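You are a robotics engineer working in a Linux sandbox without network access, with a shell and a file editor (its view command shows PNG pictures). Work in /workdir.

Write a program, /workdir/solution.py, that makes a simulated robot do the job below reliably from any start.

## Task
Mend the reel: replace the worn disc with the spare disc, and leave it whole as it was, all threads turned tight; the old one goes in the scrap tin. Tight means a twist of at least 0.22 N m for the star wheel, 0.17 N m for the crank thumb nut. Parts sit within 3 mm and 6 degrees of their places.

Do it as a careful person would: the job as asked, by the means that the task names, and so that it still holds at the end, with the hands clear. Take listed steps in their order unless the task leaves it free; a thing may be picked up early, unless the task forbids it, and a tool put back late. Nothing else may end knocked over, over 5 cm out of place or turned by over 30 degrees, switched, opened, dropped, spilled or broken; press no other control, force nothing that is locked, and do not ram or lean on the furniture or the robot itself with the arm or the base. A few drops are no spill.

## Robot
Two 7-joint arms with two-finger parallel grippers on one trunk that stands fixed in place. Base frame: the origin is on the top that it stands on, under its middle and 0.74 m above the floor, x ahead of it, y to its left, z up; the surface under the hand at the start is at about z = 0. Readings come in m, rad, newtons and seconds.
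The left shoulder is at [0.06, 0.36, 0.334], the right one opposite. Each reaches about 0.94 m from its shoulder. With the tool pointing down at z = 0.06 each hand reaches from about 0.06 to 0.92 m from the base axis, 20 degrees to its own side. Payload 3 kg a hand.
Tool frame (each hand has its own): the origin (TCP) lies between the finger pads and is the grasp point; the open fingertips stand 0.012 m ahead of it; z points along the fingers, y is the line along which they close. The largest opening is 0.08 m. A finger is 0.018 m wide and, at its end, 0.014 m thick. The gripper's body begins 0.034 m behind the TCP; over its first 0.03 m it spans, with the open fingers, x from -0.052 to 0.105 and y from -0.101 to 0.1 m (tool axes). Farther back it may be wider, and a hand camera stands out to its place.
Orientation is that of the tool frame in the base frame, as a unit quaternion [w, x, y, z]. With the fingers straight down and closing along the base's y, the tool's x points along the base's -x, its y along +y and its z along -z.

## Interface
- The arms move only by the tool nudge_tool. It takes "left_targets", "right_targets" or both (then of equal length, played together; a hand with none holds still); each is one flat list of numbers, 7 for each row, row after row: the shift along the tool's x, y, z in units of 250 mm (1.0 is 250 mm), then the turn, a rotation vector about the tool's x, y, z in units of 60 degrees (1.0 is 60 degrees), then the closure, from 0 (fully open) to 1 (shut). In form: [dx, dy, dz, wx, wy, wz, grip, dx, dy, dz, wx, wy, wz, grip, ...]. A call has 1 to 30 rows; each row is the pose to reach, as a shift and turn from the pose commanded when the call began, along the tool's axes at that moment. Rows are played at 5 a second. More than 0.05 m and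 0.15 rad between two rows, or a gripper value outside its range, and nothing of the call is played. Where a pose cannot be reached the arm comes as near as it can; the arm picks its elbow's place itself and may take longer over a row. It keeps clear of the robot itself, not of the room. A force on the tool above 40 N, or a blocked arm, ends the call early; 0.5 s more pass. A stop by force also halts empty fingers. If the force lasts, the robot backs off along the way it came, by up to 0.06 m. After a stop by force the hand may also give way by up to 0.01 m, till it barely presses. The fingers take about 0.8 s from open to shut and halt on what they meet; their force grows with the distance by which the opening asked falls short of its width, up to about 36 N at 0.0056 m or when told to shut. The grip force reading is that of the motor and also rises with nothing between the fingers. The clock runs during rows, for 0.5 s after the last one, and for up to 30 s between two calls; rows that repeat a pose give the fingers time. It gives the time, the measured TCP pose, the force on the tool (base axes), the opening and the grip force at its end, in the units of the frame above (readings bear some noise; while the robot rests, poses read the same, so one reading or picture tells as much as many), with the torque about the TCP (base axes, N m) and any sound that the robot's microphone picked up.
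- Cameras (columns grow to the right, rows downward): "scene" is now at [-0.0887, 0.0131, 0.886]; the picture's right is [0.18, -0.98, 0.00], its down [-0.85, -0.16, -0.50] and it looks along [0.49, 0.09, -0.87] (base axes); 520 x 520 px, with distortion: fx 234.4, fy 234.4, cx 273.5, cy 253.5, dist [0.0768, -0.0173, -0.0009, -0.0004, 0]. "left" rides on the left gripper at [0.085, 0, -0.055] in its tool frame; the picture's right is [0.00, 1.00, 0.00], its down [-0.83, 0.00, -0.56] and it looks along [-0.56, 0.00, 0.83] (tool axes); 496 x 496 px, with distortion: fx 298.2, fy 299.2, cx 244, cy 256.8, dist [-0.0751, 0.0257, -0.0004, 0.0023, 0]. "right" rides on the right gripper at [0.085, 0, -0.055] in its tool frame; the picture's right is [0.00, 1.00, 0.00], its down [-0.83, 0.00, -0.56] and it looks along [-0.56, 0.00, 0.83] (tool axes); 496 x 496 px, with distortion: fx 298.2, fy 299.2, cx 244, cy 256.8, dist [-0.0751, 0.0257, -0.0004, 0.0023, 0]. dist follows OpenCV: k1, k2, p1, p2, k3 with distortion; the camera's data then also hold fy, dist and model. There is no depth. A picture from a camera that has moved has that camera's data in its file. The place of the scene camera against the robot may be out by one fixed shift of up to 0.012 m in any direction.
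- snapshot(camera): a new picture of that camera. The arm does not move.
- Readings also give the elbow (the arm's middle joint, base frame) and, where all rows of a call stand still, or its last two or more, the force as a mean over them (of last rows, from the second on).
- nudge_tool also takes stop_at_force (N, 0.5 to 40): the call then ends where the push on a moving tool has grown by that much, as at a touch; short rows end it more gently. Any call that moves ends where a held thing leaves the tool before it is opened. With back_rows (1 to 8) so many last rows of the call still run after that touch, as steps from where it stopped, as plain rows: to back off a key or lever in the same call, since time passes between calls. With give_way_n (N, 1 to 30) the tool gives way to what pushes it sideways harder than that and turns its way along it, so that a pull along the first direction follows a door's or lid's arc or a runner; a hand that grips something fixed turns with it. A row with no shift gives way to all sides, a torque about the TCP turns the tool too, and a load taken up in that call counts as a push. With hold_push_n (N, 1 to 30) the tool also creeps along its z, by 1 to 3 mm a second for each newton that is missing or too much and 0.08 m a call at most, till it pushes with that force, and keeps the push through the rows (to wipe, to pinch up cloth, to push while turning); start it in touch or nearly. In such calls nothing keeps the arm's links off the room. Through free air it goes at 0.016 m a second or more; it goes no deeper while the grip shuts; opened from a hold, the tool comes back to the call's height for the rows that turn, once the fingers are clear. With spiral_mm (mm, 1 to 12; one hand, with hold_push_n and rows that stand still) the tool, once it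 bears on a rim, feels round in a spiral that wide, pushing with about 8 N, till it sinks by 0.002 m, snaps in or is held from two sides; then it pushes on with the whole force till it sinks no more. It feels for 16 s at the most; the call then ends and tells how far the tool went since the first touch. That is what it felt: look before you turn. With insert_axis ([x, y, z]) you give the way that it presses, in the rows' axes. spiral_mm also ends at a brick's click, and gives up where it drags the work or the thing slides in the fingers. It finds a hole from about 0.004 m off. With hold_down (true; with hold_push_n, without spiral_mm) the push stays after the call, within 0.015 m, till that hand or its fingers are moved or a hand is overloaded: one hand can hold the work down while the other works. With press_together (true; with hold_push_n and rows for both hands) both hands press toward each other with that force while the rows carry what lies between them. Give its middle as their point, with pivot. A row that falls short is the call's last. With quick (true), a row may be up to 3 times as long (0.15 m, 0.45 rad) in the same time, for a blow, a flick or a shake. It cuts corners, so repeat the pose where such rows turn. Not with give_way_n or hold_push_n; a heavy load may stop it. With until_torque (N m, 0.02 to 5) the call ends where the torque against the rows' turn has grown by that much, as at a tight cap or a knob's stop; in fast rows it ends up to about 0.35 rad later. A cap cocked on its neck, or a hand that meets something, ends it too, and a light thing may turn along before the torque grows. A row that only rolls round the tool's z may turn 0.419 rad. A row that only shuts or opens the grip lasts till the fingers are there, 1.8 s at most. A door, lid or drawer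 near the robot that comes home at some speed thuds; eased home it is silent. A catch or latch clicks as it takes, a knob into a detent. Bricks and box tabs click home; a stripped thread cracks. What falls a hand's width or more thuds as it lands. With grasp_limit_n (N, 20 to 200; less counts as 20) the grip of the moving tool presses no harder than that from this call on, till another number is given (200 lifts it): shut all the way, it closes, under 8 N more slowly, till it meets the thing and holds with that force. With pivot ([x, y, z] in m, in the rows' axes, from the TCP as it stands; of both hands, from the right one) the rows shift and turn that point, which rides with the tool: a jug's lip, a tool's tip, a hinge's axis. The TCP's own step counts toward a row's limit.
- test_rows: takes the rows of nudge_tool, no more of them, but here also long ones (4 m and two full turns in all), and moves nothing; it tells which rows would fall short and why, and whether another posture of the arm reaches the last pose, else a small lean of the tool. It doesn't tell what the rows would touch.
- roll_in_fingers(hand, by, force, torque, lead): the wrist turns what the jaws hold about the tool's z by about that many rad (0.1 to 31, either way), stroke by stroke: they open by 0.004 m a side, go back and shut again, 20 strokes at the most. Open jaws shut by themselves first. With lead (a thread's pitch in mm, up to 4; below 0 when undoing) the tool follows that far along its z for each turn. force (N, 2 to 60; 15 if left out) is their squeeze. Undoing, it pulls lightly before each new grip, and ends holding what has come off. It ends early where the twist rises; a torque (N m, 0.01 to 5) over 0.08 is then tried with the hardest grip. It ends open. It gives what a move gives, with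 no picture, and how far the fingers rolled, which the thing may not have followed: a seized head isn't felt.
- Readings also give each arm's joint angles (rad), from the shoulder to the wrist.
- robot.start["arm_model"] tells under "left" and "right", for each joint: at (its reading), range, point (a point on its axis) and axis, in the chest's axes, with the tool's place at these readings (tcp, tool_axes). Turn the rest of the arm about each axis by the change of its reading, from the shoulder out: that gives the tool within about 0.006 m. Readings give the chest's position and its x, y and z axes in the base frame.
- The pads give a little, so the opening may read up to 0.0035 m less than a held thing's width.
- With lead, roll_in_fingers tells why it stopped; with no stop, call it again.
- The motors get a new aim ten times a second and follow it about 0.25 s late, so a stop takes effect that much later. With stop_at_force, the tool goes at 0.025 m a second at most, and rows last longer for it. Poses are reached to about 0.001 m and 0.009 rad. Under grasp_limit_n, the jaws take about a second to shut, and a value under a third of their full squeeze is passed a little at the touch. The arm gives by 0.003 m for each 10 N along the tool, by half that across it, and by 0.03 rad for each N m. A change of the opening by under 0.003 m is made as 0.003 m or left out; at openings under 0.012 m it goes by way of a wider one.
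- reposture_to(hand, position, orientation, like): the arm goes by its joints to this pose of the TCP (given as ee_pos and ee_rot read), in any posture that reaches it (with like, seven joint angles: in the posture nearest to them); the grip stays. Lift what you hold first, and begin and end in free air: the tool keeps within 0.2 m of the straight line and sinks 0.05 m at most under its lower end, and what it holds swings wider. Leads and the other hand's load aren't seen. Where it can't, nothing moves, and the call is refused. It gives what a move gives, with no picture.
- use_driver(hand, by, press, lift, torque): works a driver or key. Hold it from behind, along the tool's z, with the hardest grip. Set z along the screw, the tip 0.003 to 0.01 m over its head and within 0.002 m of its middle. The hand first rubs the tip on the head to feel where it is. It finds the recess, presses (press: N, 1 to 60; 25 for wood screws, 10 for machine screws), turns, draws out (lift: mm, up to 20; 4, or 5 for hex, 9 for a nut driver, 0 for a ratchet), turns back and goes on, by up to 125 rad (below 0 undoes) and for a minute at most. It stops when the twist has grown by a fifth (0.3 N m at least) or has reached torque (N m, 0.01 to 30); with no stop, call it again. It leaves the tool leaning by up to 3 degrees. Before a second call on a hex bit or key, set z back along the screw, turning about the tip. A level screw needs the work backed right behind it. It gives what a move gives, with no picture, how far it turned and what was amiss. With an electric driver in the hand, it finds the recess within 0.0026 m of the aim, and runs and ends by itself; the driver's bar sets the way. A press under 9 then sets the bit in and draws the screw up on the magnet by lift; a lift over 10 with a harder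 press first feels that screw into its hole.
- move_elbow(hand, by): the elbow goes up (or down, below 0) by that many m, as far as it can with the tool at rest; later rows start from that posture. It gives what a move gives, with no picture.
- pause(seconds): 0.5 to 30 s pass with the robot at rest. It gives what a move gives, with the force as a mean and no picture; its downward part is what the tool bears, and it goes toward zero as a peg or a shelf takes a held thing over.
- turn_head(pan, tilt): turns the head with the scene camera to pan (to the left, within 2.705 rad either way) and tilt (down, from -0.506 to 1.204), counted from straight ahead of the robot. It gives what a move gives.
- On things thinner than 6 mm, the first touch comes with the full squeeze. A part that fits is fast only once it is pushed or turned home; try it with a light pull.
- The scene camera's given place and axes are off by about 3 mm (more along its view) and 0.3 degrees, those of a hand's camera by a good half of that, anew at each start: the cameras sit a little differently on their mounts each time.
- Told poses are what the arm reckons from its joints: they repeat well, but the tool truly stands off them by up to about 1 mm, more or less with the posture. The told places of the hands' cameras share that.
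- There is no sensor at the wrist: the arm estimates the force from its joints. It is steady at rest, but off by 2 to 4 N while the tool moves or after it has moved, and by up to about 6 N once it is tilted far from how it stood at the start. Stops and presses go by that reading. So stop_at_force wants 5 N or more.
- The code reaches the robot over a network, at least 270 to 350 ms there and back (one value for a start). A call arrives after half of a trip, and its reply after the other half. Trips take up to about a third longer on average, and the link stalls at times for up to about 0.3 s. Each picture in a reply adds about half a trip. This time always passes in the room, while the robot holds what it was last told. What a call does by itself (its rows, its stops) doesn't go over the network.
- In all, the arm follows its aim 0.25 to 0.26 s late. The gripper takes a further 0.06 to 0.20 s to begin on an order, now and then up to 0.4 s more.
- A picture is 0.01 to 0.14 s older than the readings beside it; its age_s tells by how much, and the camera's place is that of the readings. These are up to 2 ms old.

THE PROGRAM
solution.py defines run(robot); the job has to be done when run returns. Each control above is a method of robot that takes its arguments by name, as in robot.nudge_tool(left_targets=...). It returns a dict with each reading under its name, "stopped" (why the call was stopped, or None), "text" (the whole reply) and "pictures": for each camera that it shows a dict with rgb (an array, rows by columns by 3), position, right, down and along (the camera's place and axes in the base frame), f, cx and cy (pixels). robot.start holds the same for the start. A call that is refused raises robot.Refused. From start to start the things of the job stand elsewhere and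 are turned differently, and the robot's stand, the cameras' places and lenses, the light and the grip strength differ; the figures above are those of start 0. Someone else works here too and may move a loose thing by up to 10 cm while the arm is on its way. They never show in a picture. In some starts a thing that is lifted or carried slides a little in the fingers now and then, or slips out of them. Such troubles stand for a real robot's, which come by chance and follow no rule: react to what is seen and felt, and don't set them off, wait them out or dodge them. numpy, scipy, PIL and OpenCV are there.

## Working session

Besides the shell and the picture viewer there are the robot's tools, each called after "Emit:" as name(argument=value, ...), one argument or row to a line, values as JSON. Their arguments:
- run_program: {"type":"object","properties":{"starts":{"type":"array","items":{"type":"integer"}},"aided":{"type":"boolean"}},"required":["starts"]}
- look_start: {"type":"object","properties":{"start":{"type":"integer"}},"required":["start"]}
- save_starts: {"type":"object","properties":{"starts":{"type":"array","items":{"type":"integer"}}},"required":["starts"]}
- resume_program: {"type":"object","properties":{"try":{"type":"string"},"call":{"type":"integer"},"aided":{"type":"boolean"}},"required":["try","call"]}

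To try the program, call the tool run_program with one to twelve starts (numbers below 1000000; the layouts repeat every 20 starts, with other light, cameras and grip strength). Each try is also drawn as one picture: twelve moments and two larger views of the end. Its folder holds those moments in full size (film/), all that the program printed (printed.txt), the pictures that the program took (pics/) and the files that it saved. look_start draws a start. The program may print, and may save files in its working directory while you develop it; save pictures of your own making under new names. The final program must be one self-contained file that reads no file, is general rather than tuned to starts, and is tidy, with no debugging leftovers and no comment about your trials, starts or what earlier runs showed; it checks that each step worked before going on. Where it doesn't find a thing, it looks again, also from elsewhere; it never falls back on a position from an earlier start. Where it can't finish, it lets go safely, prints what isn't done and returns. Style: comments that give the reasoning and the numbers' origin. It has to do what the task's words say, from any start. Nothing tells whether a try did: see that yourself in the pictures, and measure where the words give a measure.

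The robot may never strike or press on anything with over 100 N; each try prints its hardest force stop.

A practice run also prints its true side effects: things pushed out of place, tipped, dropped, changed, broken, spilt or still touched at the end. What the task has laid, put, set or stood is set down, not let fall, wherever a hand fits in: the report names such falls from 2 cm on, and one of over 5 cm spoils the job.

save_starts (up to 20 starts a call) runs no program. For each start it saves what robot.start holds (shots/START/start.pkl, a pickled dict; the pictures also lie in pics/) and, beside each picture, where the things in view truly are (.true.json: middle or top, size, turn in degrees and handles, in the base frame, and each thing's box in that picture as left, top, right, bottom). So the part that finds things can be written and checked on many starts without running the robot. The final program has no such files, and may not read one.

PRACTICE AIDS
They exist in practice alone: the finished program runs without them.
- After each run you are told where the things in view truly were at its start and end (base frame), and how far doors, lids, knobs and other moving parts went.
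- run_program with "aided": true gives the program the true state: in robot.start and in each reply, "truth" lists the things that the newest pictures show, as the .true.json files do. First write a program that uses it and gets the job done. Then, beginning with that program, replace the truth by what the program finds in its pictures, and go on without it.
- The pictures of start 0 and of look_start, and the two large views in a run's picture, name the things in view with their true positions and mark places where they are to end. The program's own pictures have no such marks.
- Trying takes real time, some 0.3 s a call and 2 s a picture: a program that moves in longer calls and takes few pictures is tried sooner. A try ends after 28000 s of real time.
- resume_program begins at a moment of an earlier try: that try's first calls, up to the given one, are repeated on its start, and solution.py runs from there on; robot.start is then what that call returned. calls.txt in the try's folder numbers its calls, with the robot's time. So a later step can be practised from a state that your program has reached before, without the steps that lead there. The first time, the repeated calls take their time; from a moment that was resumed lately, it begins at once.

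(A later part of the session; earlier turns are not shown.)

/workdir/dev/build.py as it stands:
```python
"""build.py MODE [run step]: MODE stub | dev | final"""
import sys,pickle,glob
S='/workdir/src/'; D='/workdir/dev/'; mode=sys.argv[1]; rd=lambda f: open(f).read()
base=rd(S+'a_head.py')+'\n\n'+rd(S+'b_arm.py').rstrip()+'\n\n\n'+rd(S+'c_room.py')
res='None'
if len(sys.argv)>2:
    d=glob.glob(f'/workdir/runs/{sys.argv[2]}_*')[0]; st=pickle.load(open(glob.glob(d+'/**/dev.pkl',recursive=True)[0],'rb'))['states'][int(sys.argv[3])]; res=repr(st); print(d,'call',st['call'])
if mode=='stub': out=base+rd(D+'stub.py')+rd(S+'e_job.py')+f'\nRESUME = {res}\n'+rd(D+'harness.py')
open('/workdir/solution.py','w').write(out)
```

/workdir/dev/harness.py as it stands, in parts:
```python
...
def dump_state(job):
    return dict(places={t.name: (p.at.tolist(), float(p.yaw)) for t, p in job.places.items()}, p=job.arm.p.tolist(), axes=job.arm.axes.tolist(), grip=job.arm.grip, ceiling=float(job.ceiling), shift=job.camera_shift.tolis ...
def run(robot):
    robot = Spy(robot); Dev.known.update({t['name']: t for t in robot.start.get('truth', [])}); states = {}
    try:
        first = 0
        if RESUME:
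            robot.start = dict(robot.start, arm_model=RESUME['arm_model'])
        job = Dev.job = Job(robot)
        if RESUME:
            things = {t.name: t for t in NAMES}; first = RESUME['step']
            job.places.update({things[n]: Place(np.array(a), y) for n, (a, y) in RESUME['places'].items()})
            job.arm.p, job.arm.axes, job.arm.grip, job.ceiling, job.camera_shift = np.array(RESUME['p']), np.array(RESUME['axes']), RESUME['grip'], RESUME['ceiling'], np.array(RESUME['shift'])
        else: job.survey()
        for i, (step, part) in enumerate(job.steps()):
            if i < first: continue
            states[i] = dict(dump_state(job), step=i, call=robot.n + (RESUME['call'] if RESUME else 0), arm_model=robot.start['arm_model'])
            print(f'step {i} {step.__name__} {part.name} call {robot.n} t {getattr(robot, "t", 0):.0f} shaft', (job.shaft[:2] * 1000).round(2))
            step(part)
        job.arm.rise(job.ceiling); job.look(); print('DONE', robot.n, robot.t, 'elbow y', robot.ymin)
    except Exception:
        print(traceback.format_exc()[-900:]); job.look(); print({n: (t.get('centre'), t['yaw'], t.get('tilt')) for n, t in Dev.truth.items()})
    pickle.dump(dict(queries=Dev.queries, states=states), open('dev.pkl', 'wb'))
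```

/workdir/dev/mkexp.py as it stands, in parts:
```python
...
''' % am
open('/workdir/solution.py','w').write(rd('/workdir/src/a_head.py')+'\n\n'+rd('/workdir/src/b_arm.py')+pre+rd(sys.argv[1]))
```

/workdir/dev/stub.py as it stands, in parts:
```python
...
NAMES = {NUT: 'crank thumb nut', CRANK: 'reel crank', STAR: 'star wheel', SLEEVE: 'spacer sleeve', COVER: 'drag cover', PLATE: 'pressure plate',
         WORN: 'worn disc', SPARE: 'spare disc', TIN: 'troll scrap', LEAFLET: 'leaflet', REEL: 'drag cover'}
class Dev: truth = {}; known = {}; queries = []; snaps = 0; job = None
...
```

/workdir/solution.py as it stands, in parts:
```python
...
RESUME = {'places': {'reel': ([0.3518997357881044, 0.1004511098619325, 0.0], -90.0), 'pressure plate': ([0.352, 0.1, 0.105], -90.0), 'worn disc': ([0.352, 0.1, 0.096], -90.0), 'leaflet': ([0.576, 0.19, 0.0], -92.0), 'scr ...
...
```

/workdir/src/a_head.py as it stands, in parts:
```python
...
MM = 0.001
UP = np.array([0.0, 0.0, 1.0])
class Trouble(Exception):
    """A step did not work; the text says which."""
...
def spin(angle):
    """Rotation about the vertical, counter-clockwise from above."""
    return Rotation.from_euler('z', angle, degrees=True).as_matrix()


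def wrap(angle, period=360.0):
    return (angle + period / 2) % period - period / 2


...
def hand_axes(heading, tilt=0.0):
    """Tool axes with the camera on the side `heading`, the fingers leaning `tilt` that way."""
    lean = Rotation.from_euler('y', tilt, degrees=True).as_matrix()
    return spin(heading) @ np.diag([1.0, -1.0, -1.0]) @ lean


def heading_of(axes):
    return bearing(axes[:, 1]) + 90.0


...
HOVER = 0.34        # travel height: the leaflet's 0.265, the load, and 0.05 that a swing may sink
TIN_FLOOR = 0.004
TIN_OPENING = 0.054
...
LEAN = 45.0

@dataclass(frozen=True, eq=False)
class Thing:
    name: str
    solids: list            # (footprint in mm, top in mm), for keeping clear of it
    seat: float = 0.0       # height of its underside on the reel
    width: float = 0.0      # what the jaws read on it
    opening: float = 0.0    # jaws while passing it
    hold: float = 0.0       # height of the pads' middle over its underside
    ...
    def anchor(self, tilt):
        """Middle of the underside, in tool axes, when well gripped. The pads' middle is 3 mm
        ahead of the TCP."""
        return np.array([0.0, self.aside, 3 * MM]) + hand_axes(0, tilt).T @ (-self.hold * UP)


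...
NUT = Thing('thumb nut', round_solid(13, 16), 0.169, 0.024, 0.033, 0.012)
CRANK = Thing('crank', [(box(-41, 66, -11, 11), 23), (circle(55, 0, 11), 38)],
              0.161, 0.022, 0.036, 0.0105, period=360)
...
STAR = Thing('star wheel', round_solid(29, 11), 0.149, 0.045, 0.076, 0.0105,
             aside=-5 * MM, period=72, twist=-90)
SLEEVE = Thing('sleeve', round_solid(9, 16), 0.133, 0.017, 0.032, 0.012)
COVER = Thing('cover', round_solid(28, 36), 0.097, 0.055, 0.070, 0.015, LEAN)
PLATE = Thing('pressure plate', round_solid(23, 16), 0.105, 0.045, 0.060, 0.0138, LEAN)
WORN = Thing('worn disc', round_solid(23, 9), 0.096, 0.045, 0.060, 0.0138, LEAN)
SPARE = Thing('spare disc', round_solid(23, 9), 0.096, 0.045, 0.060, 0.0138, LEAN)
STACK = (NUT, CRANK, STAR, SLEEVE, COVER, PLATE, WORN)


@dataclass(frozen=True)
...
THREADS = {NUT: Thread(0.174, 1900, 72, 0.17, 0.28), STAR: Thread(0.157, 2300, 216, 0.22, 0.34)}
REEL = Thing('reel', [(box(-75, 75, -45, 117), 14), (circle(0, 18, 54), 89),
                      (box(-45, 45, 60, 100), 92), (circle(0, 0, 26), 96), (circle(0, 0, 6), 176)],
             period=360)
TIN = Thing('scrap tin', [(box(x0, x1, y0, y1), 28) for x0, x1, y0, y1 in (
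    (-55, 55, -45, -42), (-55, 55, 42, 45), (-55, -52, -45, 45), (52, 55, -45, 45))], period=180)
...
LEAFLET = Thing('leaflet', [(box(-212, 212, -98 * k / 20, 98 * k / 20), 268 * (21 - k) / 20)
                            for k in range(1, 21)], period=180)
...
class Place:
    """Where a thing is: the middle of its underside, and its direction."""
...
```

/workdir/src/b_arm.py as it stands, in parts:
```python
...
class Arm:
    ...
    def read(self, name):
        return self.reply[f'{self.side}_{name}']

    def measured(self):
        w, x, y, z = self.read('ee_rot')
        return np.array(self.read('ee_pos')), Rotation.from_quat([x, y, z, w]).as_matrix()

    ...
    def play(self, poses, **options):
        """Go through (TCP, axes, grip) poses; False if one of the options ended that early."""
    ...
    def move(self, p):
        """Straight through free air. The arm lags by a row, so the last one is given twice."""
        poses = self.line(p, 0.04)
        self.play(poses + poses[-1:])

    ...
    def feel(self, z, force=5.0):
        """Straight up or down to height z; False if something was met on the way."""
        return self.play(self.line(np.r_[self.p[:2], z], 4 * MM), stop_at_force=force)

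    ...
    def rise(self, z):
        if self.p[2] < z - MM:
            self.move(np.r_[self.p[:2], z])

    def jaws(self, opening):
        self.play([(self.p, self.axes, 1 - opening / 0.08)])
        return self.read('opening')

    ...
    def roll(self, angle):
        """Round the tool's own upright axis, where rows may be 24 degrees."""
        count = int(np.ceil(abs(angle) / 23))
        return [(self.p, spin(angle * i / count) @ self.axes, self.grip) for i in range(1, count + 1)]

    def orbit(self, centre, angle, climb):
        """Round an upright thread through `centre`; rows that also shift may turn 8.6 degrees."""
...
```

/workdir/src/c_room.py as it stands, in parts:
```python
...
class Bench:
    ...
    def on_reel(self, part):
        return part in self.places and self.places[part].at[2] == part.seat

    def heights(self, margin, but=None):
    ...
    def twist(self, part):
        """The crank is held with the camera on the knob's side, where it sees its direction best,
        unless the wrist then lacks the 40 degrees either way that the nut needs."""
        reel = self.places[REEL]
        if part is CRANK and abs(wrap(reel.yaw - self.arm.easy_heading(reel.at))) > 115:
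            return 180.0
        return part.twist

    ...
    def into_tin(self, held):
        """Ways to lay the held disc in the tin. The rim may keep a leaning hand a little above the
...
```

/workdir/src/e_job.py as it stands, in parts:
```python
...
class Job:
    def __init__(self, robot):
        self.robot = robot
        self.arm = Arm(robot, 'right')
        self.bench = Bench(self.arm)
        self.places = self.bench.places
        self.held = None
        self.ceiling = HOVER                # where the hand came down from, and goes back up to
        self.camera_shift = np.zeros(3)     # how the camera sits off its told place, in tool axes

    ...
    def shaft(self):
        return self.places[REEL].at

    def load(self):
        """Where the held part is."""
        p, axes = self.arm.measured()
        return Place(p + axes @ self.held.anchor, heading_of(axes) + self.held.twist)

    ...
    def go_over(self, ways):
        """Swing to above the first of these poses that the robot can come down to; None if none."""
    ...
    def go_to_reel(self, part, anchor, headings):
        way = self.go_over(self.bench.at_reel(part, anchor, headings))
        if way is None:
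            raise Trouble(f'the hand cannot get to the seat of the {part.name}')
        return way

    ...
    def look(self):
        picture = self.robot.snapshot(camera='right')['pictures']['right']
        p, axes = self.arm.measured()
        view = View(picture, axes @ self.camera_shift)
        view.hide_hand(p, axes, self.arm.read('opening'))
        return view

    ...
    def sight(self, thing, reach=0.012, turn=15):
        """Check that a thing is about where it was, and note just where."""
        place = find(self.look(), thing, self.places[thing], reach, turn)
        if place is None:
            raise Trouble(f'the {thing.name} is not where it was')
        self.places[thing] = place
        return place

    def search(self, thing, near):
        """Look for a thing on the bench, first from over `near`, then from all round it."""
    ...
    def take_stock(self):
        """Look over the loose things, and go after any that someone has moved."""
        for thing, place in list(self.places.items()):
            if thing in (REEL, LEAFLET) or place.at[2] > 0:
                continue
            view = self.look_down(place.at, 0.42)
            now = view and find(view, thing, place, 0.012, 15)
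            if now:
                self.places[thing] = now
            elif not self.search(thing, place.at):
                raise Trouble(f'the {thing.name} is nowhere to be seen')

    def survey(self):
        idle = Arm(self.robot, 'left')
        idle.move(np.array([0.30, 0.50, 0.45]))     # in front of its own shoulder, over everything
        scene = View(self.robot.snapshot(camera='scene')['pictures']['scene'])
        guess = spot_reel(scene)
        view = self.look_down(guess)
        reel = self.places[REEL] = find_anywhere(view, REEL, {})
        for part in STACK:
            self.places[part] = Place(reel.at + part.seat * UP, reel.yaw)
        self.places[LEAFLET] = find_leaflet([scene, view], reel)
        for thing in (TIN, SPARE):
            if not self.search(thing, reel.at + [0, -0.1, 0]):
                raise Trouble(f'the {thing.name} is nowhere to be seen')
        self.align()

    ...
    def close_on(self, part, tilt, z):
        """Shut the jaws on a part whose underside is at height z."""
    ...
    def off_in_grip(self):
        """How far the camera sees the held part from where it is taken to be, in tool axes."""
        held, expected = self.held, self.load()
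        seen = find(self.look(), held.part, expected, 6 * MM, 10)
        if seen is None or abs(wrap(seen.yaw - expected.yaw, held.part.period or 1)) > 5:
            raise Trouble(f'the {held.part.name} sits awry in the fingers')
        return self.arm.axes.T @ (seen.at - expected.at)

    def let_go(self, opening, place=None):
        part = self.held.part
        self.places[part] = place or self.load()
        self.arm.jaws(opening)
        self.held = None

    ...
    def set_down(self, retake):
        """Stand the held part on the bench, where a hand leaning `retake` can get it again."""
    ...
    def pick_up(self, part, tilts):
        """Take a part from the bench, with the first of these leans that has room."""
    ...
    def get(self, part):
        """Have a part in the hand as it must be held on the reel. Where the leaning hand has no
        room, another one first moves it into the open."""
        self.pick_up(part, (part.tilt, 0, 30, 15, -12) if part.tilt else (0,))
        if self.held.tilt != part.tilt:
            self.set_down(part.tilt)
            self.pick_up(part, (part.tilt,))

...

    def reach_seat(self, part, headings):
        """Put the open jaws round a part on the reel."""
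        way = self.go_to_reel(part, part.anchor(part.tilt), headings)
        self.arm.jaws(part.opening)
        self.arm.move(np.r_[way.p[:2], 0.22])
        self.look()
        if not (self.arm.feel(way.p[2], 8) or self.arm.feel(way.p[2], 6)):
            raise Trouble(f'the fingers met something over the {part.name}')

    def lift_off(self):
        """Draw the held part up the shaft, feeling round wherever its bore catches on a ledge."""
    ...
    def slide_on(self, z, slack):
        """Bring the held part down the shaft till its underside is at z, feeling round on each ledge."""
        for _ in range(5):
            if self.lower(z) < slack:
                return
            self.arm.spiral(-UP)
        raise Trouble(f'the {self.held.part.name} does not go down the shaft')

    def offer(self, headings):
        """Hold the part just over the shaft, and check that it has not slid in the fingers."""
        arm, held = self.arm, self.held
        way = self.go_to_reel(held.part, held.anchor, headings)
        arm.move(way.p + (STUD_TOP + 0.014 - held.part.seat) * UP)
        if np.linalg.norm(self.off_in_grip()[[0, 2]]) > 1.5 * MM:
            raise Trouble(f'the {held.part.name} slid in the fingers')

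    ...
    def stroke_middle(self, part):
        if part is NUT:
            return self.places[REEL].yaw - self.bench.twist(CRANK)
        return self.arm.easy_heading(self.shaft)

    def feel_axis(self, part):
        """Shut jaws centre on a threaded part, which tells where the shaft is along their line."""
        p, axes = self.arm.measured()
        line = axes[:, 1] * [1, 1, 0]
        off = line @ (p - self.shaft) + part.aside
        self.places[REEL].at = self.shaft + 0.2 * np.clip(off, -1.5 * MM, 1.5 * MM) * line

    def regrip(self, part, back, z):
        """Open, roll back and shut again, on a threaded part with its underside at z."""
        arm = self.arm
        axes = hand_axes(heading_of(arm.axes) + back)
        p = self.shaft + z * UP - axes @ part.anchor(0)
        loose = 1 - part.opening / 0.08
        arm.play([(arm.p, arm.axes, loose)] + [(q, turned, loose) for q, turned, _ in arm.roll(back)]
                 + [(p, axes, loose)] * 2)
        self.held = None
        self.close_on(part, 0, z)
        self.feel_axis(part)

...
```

```bash
cd /workdir; python3 - <<'E'
s=open('src/e_job.py').read()
a=s.index("    def regrip(self")
s=s[:a]+'''    def regrip(self, part, back):
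        """Open, roll back and shut again, on a part that the thread holds."""
        arm, z = self.arm, self.places[part].at[2]
        axes = hand_axes(heading_of(arm.axes) + back)
        p = self.shaft + z * UP - axes @ part.anchor(0)
        loose = 1 - part.opening / 0.08
        self.held = None
        arm.play([(arm.p, arm.axes, loose)] + [(q, turned, loose) for q, turned, _ in arm.roll(back)]
                 + [(p, axes, loose)] * 2)
        self.close_on(part, 0, z)
        self.feel_axis(part)

    def turn(self, part, angle, **options):
        """Turn the held part on its thread (above 0 undoes it), following its climb."""
        thread, z = THREADS[part], self.places[part].at[2]
        goal = np.clip(z + angle * (thread.start - part.seat) / thread.length, part.seat, thread.start)
        whole = self.arm.play(self.arm.orbit(self.shaft, angle, goal - z), **options)
        self.places[part] = Place(self.shaft + goal * UP, self.load().yaw)
        return whole

    def turn_to_seat(self, part):
        thread = THREADS[part]
        return thread.length * (self.places[part].at[2] - part.seat) / (thread.start - part.seat)

    def comes_away(self):
        """A pull of 3 mm is 10 N on a thread that still holds, and the hand then hardly rises."""
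        arm = self.arm
        low = np.r_[arm.p[:2], arm.measured()[0][2]]
        arm.play([(low + 3 * MM * UP, arm.axes, arm.grip)] * 2)
        free = arm.measured()[0][2] - low[2] > 1.6 * MM and arm.feel(low[2] + 7 * MM, 6)
        if not free:
            arm.play([(low, arm.axes, arm.grip)] * 2)
        return free

    def take_hold(self, part, heading):
        """Grip a part that is on its thread, about this heading."""
        if part is STAR:
            self.go_to_reel(part, part.anchor(0), [heading])
            self.arm.move(np.r_[self.arm.p[:2], 0.22])
            heading += wrap(self.sight(part, 2 * MM, 36).yaw - part.twist - heading, part.period)
        self.grip_on_reel(part, [heading])

    def unscrew(self, part):
        thread = THREADS[part]
        self.take_hold(part, self.stroke_middle(part) - thread.sweep / 2)
        for _ in range(int(1.6 * thread.length / thread.sweep)):
            self.turn(part, thread.sweep)
            self.feel_axis(part)
            if self.turn_to_seat(part) > 0.7 * thread.length and self.comes_away():
                return
            self.regrip(part, -thread.sweep)
        raise Trouble(f'the {part.name} does not come off')

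    def start_thread(self, part):
        """Lay the held part on its thread and give it a first stroke, till a pull finds it fast."""
        thread = THREADS[part]
        for _ in range(4):
            self.offer([self.stroke_middle(part) + thread.sweep / 2])
            self.slide_on(thread.start, 1.5 * MM)
            self.arm.move(self.arm.p - MM * UP)     # about 3 N, to let the thread bite
            self.places[part] = Place(self.shaft + thread.start * UP)
            self.turn(part, -thread.sweep)
            if not self.comes_away():
                return
            self.lift_off()
        raise Trouble(f'the thread does not take the {part.name}')

    def tighten(self, part):
        """Whole strokes till most of a turn before the seat; what they read is the reading's zero.
        Then small steps, with the twist read at rest: at the seat it grows by 0.025 N m a degree."""
        arm, thread = self.arm, THREADS[part]
        first = self.stroke_middle(part) + thread.sweep / 2
        running, twists = [], [0.0] * 3

        def roll_back():
            back = wrap(first - heading_of(arm.axes) - 120) + 120
            self.regrip(part, back - wrap(back, part.period) if part.period else back)

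        while self.turn_to_seat(part) > 250 + thread.sweep:
            roll_back()
            if not self.turn(part, -thread.sweep, until_torque=0.4):
                break
            running.append(arm.read('torque')[2])
        zero = np.median(running) if running else 0.0
        for _ in range(int(900 / thread.sweep)):
            roll_back()
            turned = 0
            while turned < thread.sweep:
                step = 2 if max(twists[-2:]) > 0.14 else 6
                self.turn(part, -step)
                turned += step
                twists.append(arm.read('torque')[2] - zero)
                if np.mean(twists[-3:]) > thread.aim:
                    print(f'{part.name} tight: {np.mean(twists[-3:]):.2f} N m')
                    return
        raise Trouble(f'the {part.name} does not get tight')

    # The steps

    def headings(self, part):
        return [self.places[REEL].yaw - self.bench.twist(part)] if part is CRANK else range(0, 360, 15)

    def remove(self, part):
        if part in THREADS:
            self.unscrew(part)
        else:
            self.grip_on_reel(part, self.headings(part))
        self.lift_off()
        self.off_in_grip()
        if part is not WORN:
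            self.set_down(part.tilt)

    def scrap(self, part):
        """Lay the disc in the tin. If the leaning hand has no room there, take it upright."""
        if not self.held:
            self.pick_up(part, (0, 15, 30, LEAN, -12))
        way = self.go_over(self.bench.into_tin(self.held))
        if way is None and self.held.tilt:
            return self.set_down(0)
        if way is None:
            raise Trouble('the hand cannot get into the tin')
        planned = self.places[TIN].at
        for above in (0.09, 0.05):
            self.arm.move(way.p + self.sight(TIN).at - planned + above * UP)
        self.sight(TIN, 4 * MM)
        self.arm.feel(way.p[2] - MM)
        if self.load().at[2] > TIN_FLOOR + 0.016:
            raise Trouble('the hand met something over the tin')
        self.let_go(TIN_OPENING, Place(self.load().at * [1, 1, 0] + TIN_FLOOR * UP))
        self.arm.feel(self.arm.p[2] + 0.05)
        self.sight(TIN)
        self.sight(part, 0.03)

    def fit(self, part):
        if not self.bench.on_reel(part):
            self.get(part)
            if part in THREADS:
                self.start_thread(part)
        elif part in THREADS:
            self.take_hold(part, self.stroke_middle(part) - THREADS[part].sweep / 2)
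        else:
            self.grip_on_reel(part, self.headings(part))
            self.lift_off()
        if part in THREADS:
            self.tighten(part)
        else:
            self.offer(self.headings(part))
            self.slide_on(part.seat, 3 * MM)
        self.let_go(part.opening, Place(self.shaft + part.seat * UP, self.load().yaw))
        self.arm.feel(0.22, 8)
        self.sight(part, 3 * MM)
        self.fitted.append(part)

    def next_step(self):
        """What is to do next follows from where the parts are; None when the job is done."""
        if self.bench.on_reel(WORN):
            return self.remove, next(part for part in STACK if self.bench.on_reel(part))
        if not self.bench.in_tin(WORN):
            return self.scrap, WORN
        return next(((self.fit, part) for part in REBUILD if part not in self.fitted), None)

    # When a step has gone wrong

    def get_clear(self):
        """Free the hand of the reel, leaving a part on its thread but taking any other along."""
        arm, held = self.arm, self.held
        if held and arm.read('opening') < held.part.width / 2:
            self.places.pop(held.part, None)
            self.held = None
            arm.jaws(held.part.opening)
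        elif held and held.part in THREADS and self.bench.on_reel(held.part):
            self.let_go(held.part.opening, self.places[held.part])
        elif held and np.linalg.norm((self.load().at - self.shaft)[:2]) < 0.01:
            self.lift_off()
        elif held:
            self.places.pop(held.part, None)
        arm.feel(max(arm.p[2], min(arm.p[2] + 0.06, self.ceiling)), 12)

    def recover(self):
        """Get back to an empty hand, with the place of every thing known."""
        self.get_clear()
        self.take_stock()
        if self.held:
            self.set_down(self.held.part.tilt)
        for part in STACK + (SPARE,):
            if part not in self.places:
                self.track_down(part)
'''
s=s.replace('''    def reach_seat(self, part, headings):
        """Put the open jaws round a part on the reel."""
        way = self.go_to_reel(part, part.anchor(part.tilt), headings)
        self.arm.jaws(part.opening)
        self.arm.move(np.r_[way.p[:2], 0.22])
        self.look()
        if not (self.arm.feel(way.p[2], 8) or self.arm.feel(way.p[2], 6)):
            raise Trouble(f'the fingers met something over the {part.name}')
''','''    def grip_on_reel(self, part, headings):
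        way = self.go_to_reel(part, part.anchor(part.tilt), headings)
        self.arm.jaws(part.opening)
        self.arm.move(np.r_[way.p[:2], 0.22])
        z = self.places[part].at[2]
        self.look()
        if not any(self.arm.feel(way.p[2] + z - part.seat, force) for force in (8, 6)):
            raise Trouble(f'the fingers met something over the {part.name}')
        self.close_on(part, part.tilt, z)
''')
s=s.replace('''        self.held = None
        self.ceiling = HOVER ''','''        self.held = None
        self.fitted = []
        self.ceiling = HOVER ''')
s=s.replace('''    def survey(self):''','''    def track_down(self, part):
        """Find a part that has left the fingers."""
        if not self.search(part, self.arm.p * [1, 1, 0]):
            raise Trouble(f'the {part.name} is nowhere to be seen')

    def survey(self):''')
s=s.replace("if thing in (REEL, LEAFLET) or place.at[2] > 0:","if thing in (REEL, LEAFLET) or self.bench.on_reel(thing):")
open('src/e_job.py','w').write(s)
s=open('src/c_room.py').read()
s=s.replace('''        return part in self.places and self.places[part].at[2] == part.seat
''','''        """Whether a part is on the shaft."""
        place = self.places.get(part)
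        return bool(place and place.at[2] > 0.09 and np.linalg.norm((place.at - self.places[REEL].at)[:2]) < 0.005)

    def in_tin(self, part):
        place, tin = self.places.get(part), self.places[TIN]
        return bool(place and (np.abs((place.at - tin.at) @ spin(tin.yaw)) < [0.045, 0.035, 0.01]).all())
''')
s=s.replace("\n\n\n\n\n@dataclass\nclass Approach","\n\n\n@dataclass\nclass Approach")
open('src/c_room.py','w').write(s+'\n')
s=open('src/a_head.py').read()
s=s.replace("STACK = (NUT, CRANK, STAR, SLEEVE, COVER, PLATE, WORN)\n","STACK = (NUT, CRANK, STAR, SLEEVE, COVER, PLATE, WORN)\nREBUILD = (SPARE, PLATE, COVER, SLEEVE, STAR, CRANK, NUT)\n")
open('src/a_head.py','w').write(s)
s=open('dev/harness.py').read()
a=s.index("        for i, (step, part) in enumerate")
s=s[:a]+'''        troubles = 0; i = first - 1
        if RESUME: job.fitted = [things[n] for n in RESUME.get('fitted', ['spare disc', 'pressure plate'][:max(0, first - 7)])]
        while True:
            todo = job.next_step()
            if not todo: break
            step, part = todo; i += 1
            if not job.held: states[i] = dict(dump_state(job), step=i, call=robot.n + (RESUME['call'] if RESUME else 0), arm_model=robot.start['arm_model'], fitted=[p.name for p in job.fitted])
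            print(f'step {i} {step.__name__} {part.name} call {robot.n} t {robot.t:.0f} shaft', (job.shaft[:2] * 1000).round(2))
            try: step(part)
            except Trouble as e:
                while True:
                    troubles += 1; print('  TROUBLE', robot.n, e); job.look(); print('    ', part.name, [(t.get('centre'), t['yaw'], t.get('tilt')) for n, t in Dev.truth.items() if n == NAMES[part]])
                    if troubles > 5: raise
                    try: job.recover(); break
                    except Trouble as e2: e = e2
        job.arm.rise(job.ceiling); job.look(); print('DONE', robot.n, robot.t, 'elbow y', robot.ymin)
    except Exception:
        print(traceback.format_exc()[-900:]); job.look()
    print({n: (t.get('centre'), t['yaw'], t.get('tilt')) for n, t in Dev.truth.items()})
    pickle.dump(dict(queries=Dev.queries, states=states), open('dev.pkl', 'wb'))
'''
open('dev/harness.py','w').write(s)
E
python3 dev/build.py stub 026 9
```

```text
/workdir/runs/026_start0 call 361
```

Emit:
resume_program(
  try="026_start0",
  call=361,
  aided=true,
)

```text
start 0: the program ran to its end; ended at 1512 s after 393 calls; force stops 0; side effects: none; picture: runs/027_start0/film.png
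truly, at the start (base frame, m): spare disc middle [0.291, -0.066, 0.005], turned 71.0 degrees; drag cover middle [0.352, 0.1, 0.115], turned -90.0 degrees; reel crank middle [0.352, 0.087, 0.18], turned -90.0 degrees; star wheel middle [0.352, 0.098, 0.154], turned -90.0 degrees; crank thumb nut middle [0.352, 0.1, 0.177], turned -90.0 degrees; troll scrap top [0.417, -0.176, 0.004], turned -106.0 degrees; leaflet middle [0.576, 0.19, 0.133], turned -92.0 degrees; scrap tin middle [0.417, -0.176, 0.014], turned -106.0 degrees
truly, at the end (base frame, m): drag cover middle [0.352, 0.099, 0.115], turned 59.0 degrees; reel crank middle [0.352, 0.087, 0.18], turned -90.0 degrees; star wheel middle [0.35, 0.101, 0.154], turned 138.0 degrees; crank thumb nut middle [0.352, 0.1, 0.177], turned 0.0 degrees; worn disc middle [0.415, -0.176, 0.009], turned 140.0 degrees; troll scrap top [0.417, -0.176, 0.004], turned -106.0 degrees; leaflet middle [0.576, 0.19, 0.133], turned -92.0 degrees; scrap tin middle [0.417, -0.176, 0.014], turned -106.0 degrees
step 9 fit cover call 0 t 0 shaft [351.9  100.45]
  FIND fails cover Place(at=array([ 0.315, -0.231,  0.   ]), yaw=104.0) Place(at=array([ 0.379, -0.3  , -0.   ]), yaw=140.10833784000837)
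  TROUBLE 7 the cover is not where it was
     cover [([0.315, -0.231, 0.018], 104.0, 0)]
  FIND fails cover Place(at=array([ 0.315, -0.231,  0.   ]), yaw=104.0) Place(at=array([ 0.379, -0.3  , -0.   ]), yaw=140.10833784000837)
step 10 fit cover call 34 t 838 shaft [351.9  100.45]
step 11 fit sleeve call 79 t 930 shaft [351.9  100.45]
step 12 fit star wheel call 102 t 968 shaft [351.9  100.45]
star wheel tight: 0.45 N m
step 13 fit crank call 204 t 1195 shaft [351.82 100.59]
step 14 fit thumb nut call 226 t 1230 shaft [351.82 100.59]
thumb nut tight: 0.30 N m
DONE 393 1510.8 elbow y -0.3671
{'spare disc': ([0.352, 0.1, 0.101], -174.0, 0), 'pressure plate': ([0.352, 0.1, 0.113], -82.0, 0), 'drag cover': ([0.352, 0.099, 0.115], 59.0, 0), 'reel crank': ([0.352, 0.087, 0.18], -90.0, 0), 'star wheel': ([0.35, 0.101, 0.154], 138.0, 0), 'crank thumb nut': ([0.352, 0.1, 0.177], 0.0, 0), 'troll scrap': (None, -106.0, None), 'leaflet': ([0.576, 0.19, 0.133], -92.0, 0), 'scrap tin': ([0.417, -0.176, 0.014], -106.0, 0)}
```

View /workdir/runs/027_start0/film.png

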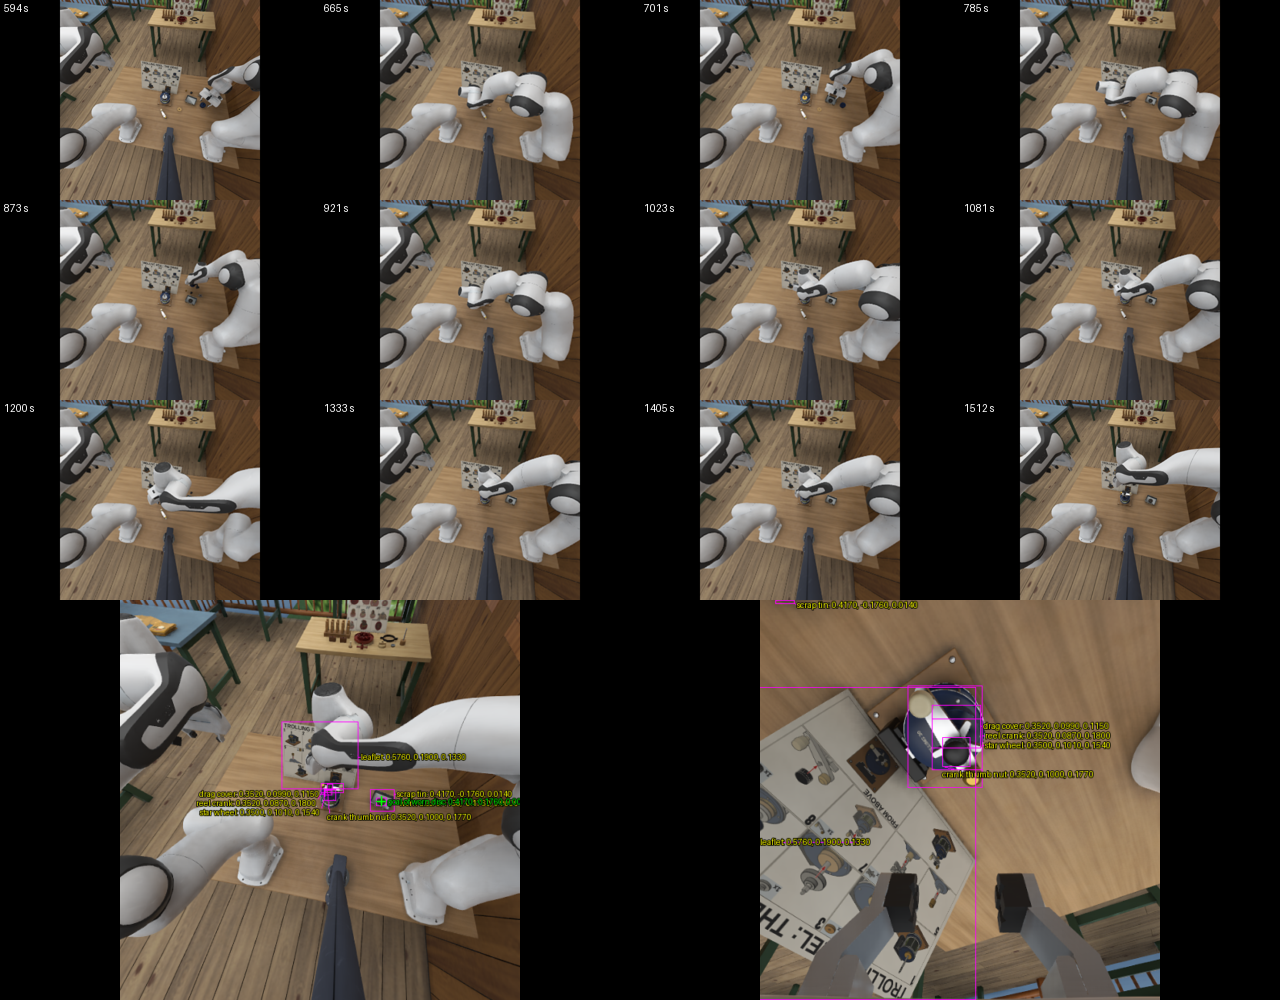

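```bash
cd /workdir; sed 's/l changed by as much as was asked.*/STOP/' runs/027_start0/trace.txt | cut -c1-150 | sed -n '34,135p'
```

```text
34 recover/take_stock/look_down/look snapshot 11
35 t844 get/pick_up/go_over/swing/swing p 314.9 -231.2 340.2 h 73.9 F -0.3 0.0 -0.4 Tz -0.09 w 69.6 ff 0.1 q -0.10 -0.99 0.48 2.77 0.41 1.32 1.93  
36 fit/get/pick_up/go_over/can_reach test_rows every row is in reach
37 t845 fit/get/pick_up/jaws p 315.0 -231.1 340.2 h 74.0 F -0.1 0.1 -0.4 Tz -0.09 w 69.6 ff 0.0  
38 get/pick_up/aim/sight/look snapshot 12
39 t849 fit/get/pick_up/move p 314.8 -231.1 67.8 h 74.0 F 0.0 -0.4 0.3 Tz -0.09 w 69.6 ff 0.1  
40 get/pick_up/aim/sight/look snapshot 13
41 t852 fit/get/pick_up/steer p 315.4 -230.7 53.5 h 74.0 F -0.3 0.2 -0.3 Tz -0.02 w 69.6 ff 0.1  
42 t855 fit/get/pick_up/feel p 314.7 -230.8 18.0 h 74.0 F -0.5 0.4 1.3 Tz 0.02 w 69.6 ff 0.1  
43 fit/get/pick_up/sight/look snapshot 14
44 t858 get/pick_up/close_on/jaws p 314.6 -230.9 17.7 h 74.0 F 0.0 0.2 1.1 Tz 0.02 w 54.4 ff 36.5  
45 fit/get/pick_up/off_in_grip/look snapshot 15
46 t860 fit/get/pick_up/move p 314.5 -231.6 58.3 h 74.0 F -0.5 0.4 -1.9 Tz -0.13 w 54.4 ff 36.0  
47 t862 set_down/go_over/rise/move p 315.1 -231.1 340.7 h 74.0 F 1.1 1.2 0.6 Tz -0.24 w 54.4 ff 36.6 q -0.38 -1.15 0.68 2.75 0.62 1.46 1.72  
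48 t870 get/set_down/go_over/swing/swing p 601.0 -179.9 339.9 h 200.0 F 0.7 -0.2 -0.7 Tz 0.05 w 54.4 ff 36.0 q 0.20 0.06 0.12 1.97 -0.01 1.10 -0.02  
49 fit/get/set_down/go_over/can_reach test_rows every row is in reach
50 t873 fit/get/set_down/move p 600.9 -179.9 62.3 h 199.9 F 0.6 0.9 0.4 Tz 0.04 w 54.4 ff 36.5  
51 t876 get/set_down/lower/feel p 601.6 -179.9 17.8 h 199.9 F 0.1 -0.2 0.8 Tz -0.05 w 54.4 ff 35.8 STOP
52 t878 get/set_down/let_go/jaws p 601.6 -179.9 17.8 h 199.9 F -0.2 0.5 0.2 Tz -0.05 w 70.3 ff 0.0  
53 t879 fit/get/set_down/move p 600.7 -179.6 67.7 h 199.9 F 0.2 -0.6 -0.8 Tz -0.07 w 70.3 ff 0.2  
54 fit/get/set_down/sight/look snapshot 16
55 t882 pick_up/go_over/rise/move p 600.1 -179.4 339.7 h 200.0 F 0.4 -0.6 -0.1 Tz -0.11 w 70.3 ff 0.0 q 0.29 0.06 0.03 1.98 -0.00 1.10 -0.02  
56 t885 get/pick_up/go_over/swing/swing p 600.9 -182.2 340.0 h 109.7 F -1.4 0.5 -0.8 Tz -0.26 w 70.3 ff 0.0 q 0.15 0.17 -0.07 1.91 0.78 1.39 1.03  
57 fit/get/pick_up/go_over/can_reach test_rows every row is in reach
58 t886 fit/get/pick_up/jaws p 600.9 -182.0 339.9 h 109.8 F -1.5 0.3 -1.0 Tz -0.27 w 70.3 ff 0.1  
59 get/pick_up/aim/sight/look snapshot 17
60 t890 fit/get/pick_up/move p 600.7 -181.9 66.8 h 109.8 F -1.1 -1.1 0.8 Tz 0.01 w 70.3 ff 0.0  
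61 get/pick_up/aim/sight/look snapshot 18
62 t892 fit/get/pick_up/steer p 600.4 -182.0 51.4 h 109.8 F -1.5 0.4 0.4 Tz -0.14 w 70.3 ff 0.1  
63 t894 fit/get/pick_up/feel p 600.7 -181.9 17.1 h 109.8 F -0.7 -0.6 -0.1 Tz -0.12 w 70.3 ff 0.1  
64 fit/get/pick_up/sight/look snapshot 19
65 t896 get/pick_up/close_on/jaws p 600.7 -181.9 17.1 h 109.8 F -0.8 -0.3 -0.2 Tz -0.13 w 54.4 ff 35.5  
66 fit/get/pick_up/off_in_grip/look snapshot 20
67 t898 fit/get/pick_up/move p 600.9 -181.7 56.8 h 109.8 F 0.9 0.1 -1.7 Tz 0.05 w 54.4 ff 35.8  
68 t901 go_to_reel/go_over/rise/move p 600.4 -181.8 340.8 h 109.8 F -1.0 0.8 -0.8 Tz -0.08 w 54.4 ff 35.7 q 0.06 0.17 0.03 1.91 0.77 1.38 1.04  
69 t905 offer/go_to_reel/go_over/swing/swing p 350.7 103.1 339.8 h -59.9 F 1.7 0.0 0.5 Tz -0.32 w 54.4 ff 35.7 q 1.20 0.29 0.03 1.71 -0.58 1.70 -0.77 
70 fit/offer/go_to_reel/go_over/can_reach test_rows every row is in reach
71 t907 fit/offer/move p 350.4 102.5 206.8 h -59.9 F -0.3 0.5 -1.0 Tz -0.1 w 54.4 ff 35.5  
72 fit/offer/off_in_grip/look snapshot 21
73 t912 fit/slide_on/lower/feel p 351.0 102.0 154.1 h -60.0 F 1.3 1.4 0.3 Tz -0.05 w 54.4 ff 35.4 STOP
74 t913 fit/slide_on/lower/feel p 351.1 102.1 154.1 h -60.0 F 0.3 1.4 1.0 Tz -0.02 w 54.4 ff 35.8 STOP
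75 t921 <module>/fit/slide_on/spiral p 351.3 100.9 114.2 h -60.0 F 0.2 -0.1 3.3 Tz 0.07 w 54.4 ff 35.4 2 (right hand): it sank and bears again, or is 
76 t922 fit/slide_on/lower/feel p 351.3 101.0 114.2 h -60.0 F 0.4 0.2 2.4 Tz 0.05 w 54.4 ff 36.1 STOP
77 t924 fit/let_go/jaws p 351.4 100.9 114.1 h -60.0 F 0.9 0.2 2.0 Tz 0.03 w 69.6 ff 0.0  
78 t930 <module>/fit/feel p 351.2 101.6 220.1 h -60.1 F 0.8 1.3 -1.8 Tz -0.2 w 69.6 ff 0.0  
79 <module>/fit/sight/look snapshot 22
80 t932 pick_up/go_over/rise/move p 351.5 101.1 340.2 h -60.0 F 0.2 -0.2 -1.2 Tz -0.12 w 69.6 ff 0.0 q 1.14 0.28 0.09 1.71 -0.59 1.70 -0.76  
81 t935 get/pick_up/go_over/swing/swing p 539.6 -120.4 339.9 h -69.9 F -0.2 0.6 0.3 Tz -0.04 w 69.6 ff 0.0 q 0.63 -0.04 -0.17 2.10 -0.01 1.08 -1.46  
82 fit/get/pick_up/go_over/can_reach test_rows every row is in reach
83 t937 fit/get/pick_up/jaws p 539.6 -120.3 339.7 h -69.8 F -0.1 0.8 0.3 Tz -0.03 w 31.4 ff 0.0  
84 get/pick_up/aim/sight/look snapshot 23
85 t940 fit/get/pick_up/move p 540.3 -119.9 65.0 h -69.8 F -0.6 -1.0 1.3 Tz -0.08 w 31.4 ff 0.0  
86 get/pick_up/aim/sight/look snapshot 24
87 t942 fit/get/pick_up/steer p 540.0 -120.2 50.0 h -69.9 F 0.0 -0.1 0.7 Tz 0.01 w 31.4 ff 0.0  
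88 t945 fit/get/pick_up/feel p 540.0 -120.3 15.1 h -69.9 F -0.6 -0.1 0.9 Tz 0.06 w 31.4 ff 0.0  
89 fit/get/pick_up/sight/look snapshot 25
90 t947 get/pick_up/close_on/jaws p 539.9 -120.3 15.2 h -69.9 F -0.5 -0.2 0.6 Tz 0.05 w 16.6 ff 36.3  
91 fit/get/pick_up/off_in_grip/look snapshot 26
92 t948 fit/get/pick_up/move p 539.9 -120.1 54.6 h -69.8 F -0.6 1.0 0.4 Tz -0.07 w 16.6 ff 36.0  
93 t952 go_to_reel/go_over/rise/move p 539.6 -120.4 340.5 h -69.8 F 0.2 -0.7 -0.3 Tz -0.04 w 16.6 ff 35.6 q 0.58 -0.04 -0.11 2.10 -0.00 1.08 -1.46  
94 t954 offer/go_to_reel/go_over/swing/swing p 352.4 100.8 340.4 h 29.7 F -1.0 -0.6 -0.1 Tz -0.17 w 16.6 ff 35.6 q 0.83 -0.01 0.17 2.06 0.00 1.09 -2.6
95 fit/offer/go_to_reel/go_over/can_reach test_rows every row is in reach
96 t956 fit/offer/move p 351.8 100.5 204.9 h 30.1 F -0.9 -0.7 -1.7 Tz -0.04 w 16.6 ff 35.6  
97 fit/offer/off_in_grip/look snapshot 27
98 t960 fit/slide_on/lower/feel p 352.1 100.5 175.9 h 30.1 F -0.3 -0.4 -0.4 Tz -0.01 w 16.6 ff 35.8 STOP
99 t963 fit/slide_on/lower/feel p 352.3 101.1 148.1 h 30.1 F 0.2 -0.1 0.7 Tz 0.13 w 16.3 ff 36.5 STOP
100 t964 fit/let_go/jaws p 352.3 101.1 148.0 h 30.1 F 0.2 0.1 0.2 Tz 0.13 w 32.2 ff 0.1  
101 t968 <module>/fit/feel p 352.2 100.8 220.0 h 30.1 F -0.3 -0.8 -1.8 Tz -0.24 w 32.2 ff 0.0  
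102 <module>/fit/sight/look snapshot 28
103 t971 pick_up/go_over/rise/move p 352.8 100.1 340.0 h 30.1 F 0.8 1.2 -1.0 Tz -0.15 w 32.2 ff 0.0 q 0.78 -0.01 0.23 2.06 0.00 1.09 -2.67  
104 t977 get/pick_up/go_over/swing/swing p 505.3 -277.7 339.8 h 117.1 F -1.0 0.0 0.3 Tz -0.04 w 32.2 ff 0.0 q 0.14 -0.29 0.04 2.37 0.01 1.07 1.27  
105 fit/get/pick_up/go_over/can_reach test_rows every row is in reach
106 t979 fit/get/pick_up/jaws p 505.4 -277.6 339.7 h 117.2 F -1.0 0.1 0.4 Tz -0.04 w 76.2 ff 0.1  
107 get/pick_up/aim/sight/look snapshot 29
108 t982 fit/get/pick_up/move p 504.9 -277.6 63.5 h 117.2 F 0.7 -0.1 0.6 Tz -0.04 w 76.2 ff 0.1  
109 get/pick_up/aim/sight/look snapshot 30
110 t984 fit/get/pick_up/steer p 505.6 -277.4 48.1 h 117.2 F -0.7 1.1 -0.2 Tz -0.07 w 76.2 ff 0.1  
111 t987 fit/get/pick_up/feel p 505.6 -277.7 13.7 h 117.2 F 0.4 0.0 0.8 Tz 0.08 w 76.2 ff 0.0  
112 fit/get/pick_up/sight/look snapshot 31
113 t990 get/pick_up/close_on/jaws p 505.5 -277.7 13.8 h 117.2 F 0.2 -0.3 0.7 Tz 0.08 w 45.5 ff 35.8  
114 fit/get/pick_up/off_in_grip/look snapshot 32
115 t992 fit/get/pick_up/move p 505.6 -277.5 53.9 h 117.2 F 0.6 0.0 -0.8 Tz -0.17 w 45.5 ff 35.9  
116 t994 go_to_reel/go_over/rise/move p 504.9 -278.0 340.3 h 117.2 F 2.0 -0.5 -0.1 Tz -0.14 w 45.5 ff 35.8 q 0.14 -0.29 0.04 2.37 0.01 1.07 1.27  
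117 t1001 offer/go_to_reel/go_over/swing/swing p 354.8 96.1 340.0 h 30.4 F 1.2 0.3 0.0 Tz -0.06 w 45.5 ff 35.7 q 0.76 -0.02 0.23 2.07 0.01 1.09 -2.68 
118 start_thread/offer/go_to_reel/go_over/can_reach test_rows every row is in reach
119 t1003 fit/start_thread/offer/move p 354.6 95.8 203.4 h 30.4 F 0.4 0.2 -0.2 Tz -0.12 w 45.5 ff 35.7  
120 fit/start_thread/offer/off_in_grip/look snapshot 33
121 t1007 start_thread/slide_on/lower/feel p 354.7 96.8 175.1 h 30.3 F 0.0 -0.5 0.1 Tz 0.06 w 45.5 ff 35.7 STOP
122 t1008 start_thread/slide_on/lower/feel p 354.8 96.6 175.1 h 30.3 F 0.4 -0.9 1.2 Tz 0.03 w 45.5 ff 36.2 STOP
123 t1014 fit/start_thread/slide_on/spiral p 355.3 97.1 170.8 h 30.7 F 1.0 0.0 1.2 Tz -0.01 w 45.5 ff 35.4 2 (right hand): it sank and bears again, or
124 t1016 start_thread/slide_on/lower/feel p 355.3 97.1 170.8 h 30.7 F 1.0 -0.1 1.3 Tz -0.03 w 45.5 ff 35.6 STOP
125 t1017 fit/start_thread/move p 355.3 97.1 170.8 h 30.7 F 0.5 -0.8 3.4 Tz -0.02 w 45.5 ff 35.2  
126 t1023 fit/start_thread/turn p 352.5 104.6 169.8 h 174.3 F 3.4 0.8 2.8 Tz -0.12 w 45.5 ff 35.5  
127 t1025 fit/start_thread/comes_away p 352.5 104.6 169.8 h 174.3 F 4.2 0.5 -4.9 Tz -0.1 w 45.5 ff 35.4  
128 t1026 fit/start_thread/comes_away p 352.5 104.6 169.8 h 174.3 F 2.6 1.0 0.8 Tz -0.12 w 45.5 ff 36.0  
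129 t1030 fit/tighten/roll_back/regrip p 354.7 95.8 169.2 h 30.6 F 1.3 0.8 -0.2 Tz -0.06 w 76.2 ff 0.0  
130 t1032 roll_back/regrip/close_on/jaws p 354.5 96.4 169.1 h 30.7 F 0.4 0.8 0.7 Tz -0.07 w 45.5 ff 35.4  
131 t1038 fit/tighten/turn p 353.2 104.5 168.5 h 174.3 F 2.2 -0.4 -0.8 Tz -0.03 w 45.5 ff 35.2  
132 t1042 fit/tighten/roll_back/regrip p 354.3 95.9 169.2 h 30.6 F -0.2 2.6 -0.3 Tz -0.15 w 76.2 ff 0.0  
133 t1044 roll_back/regrip/close_on/jaws p 354.1 96.2 169.1 h 30.6 F -0.2 1.7 -0.5 Tz -0.12 w 45.5 ff 35.6  
134 t1051 fit/tighten/turn p 353.8 104.6 168.5 h 174.2 F 3.9 -0.8 -0.1 Tz -0.01 w 45.5 ff 35.4  
135 t1055 fit/tighten/roll_back/regrip p 354.5 95.7 167.7 h 30.6 F 0.5 -0.5 -1.6 Tz -0.08 w 76.2 ff 0.0  
```

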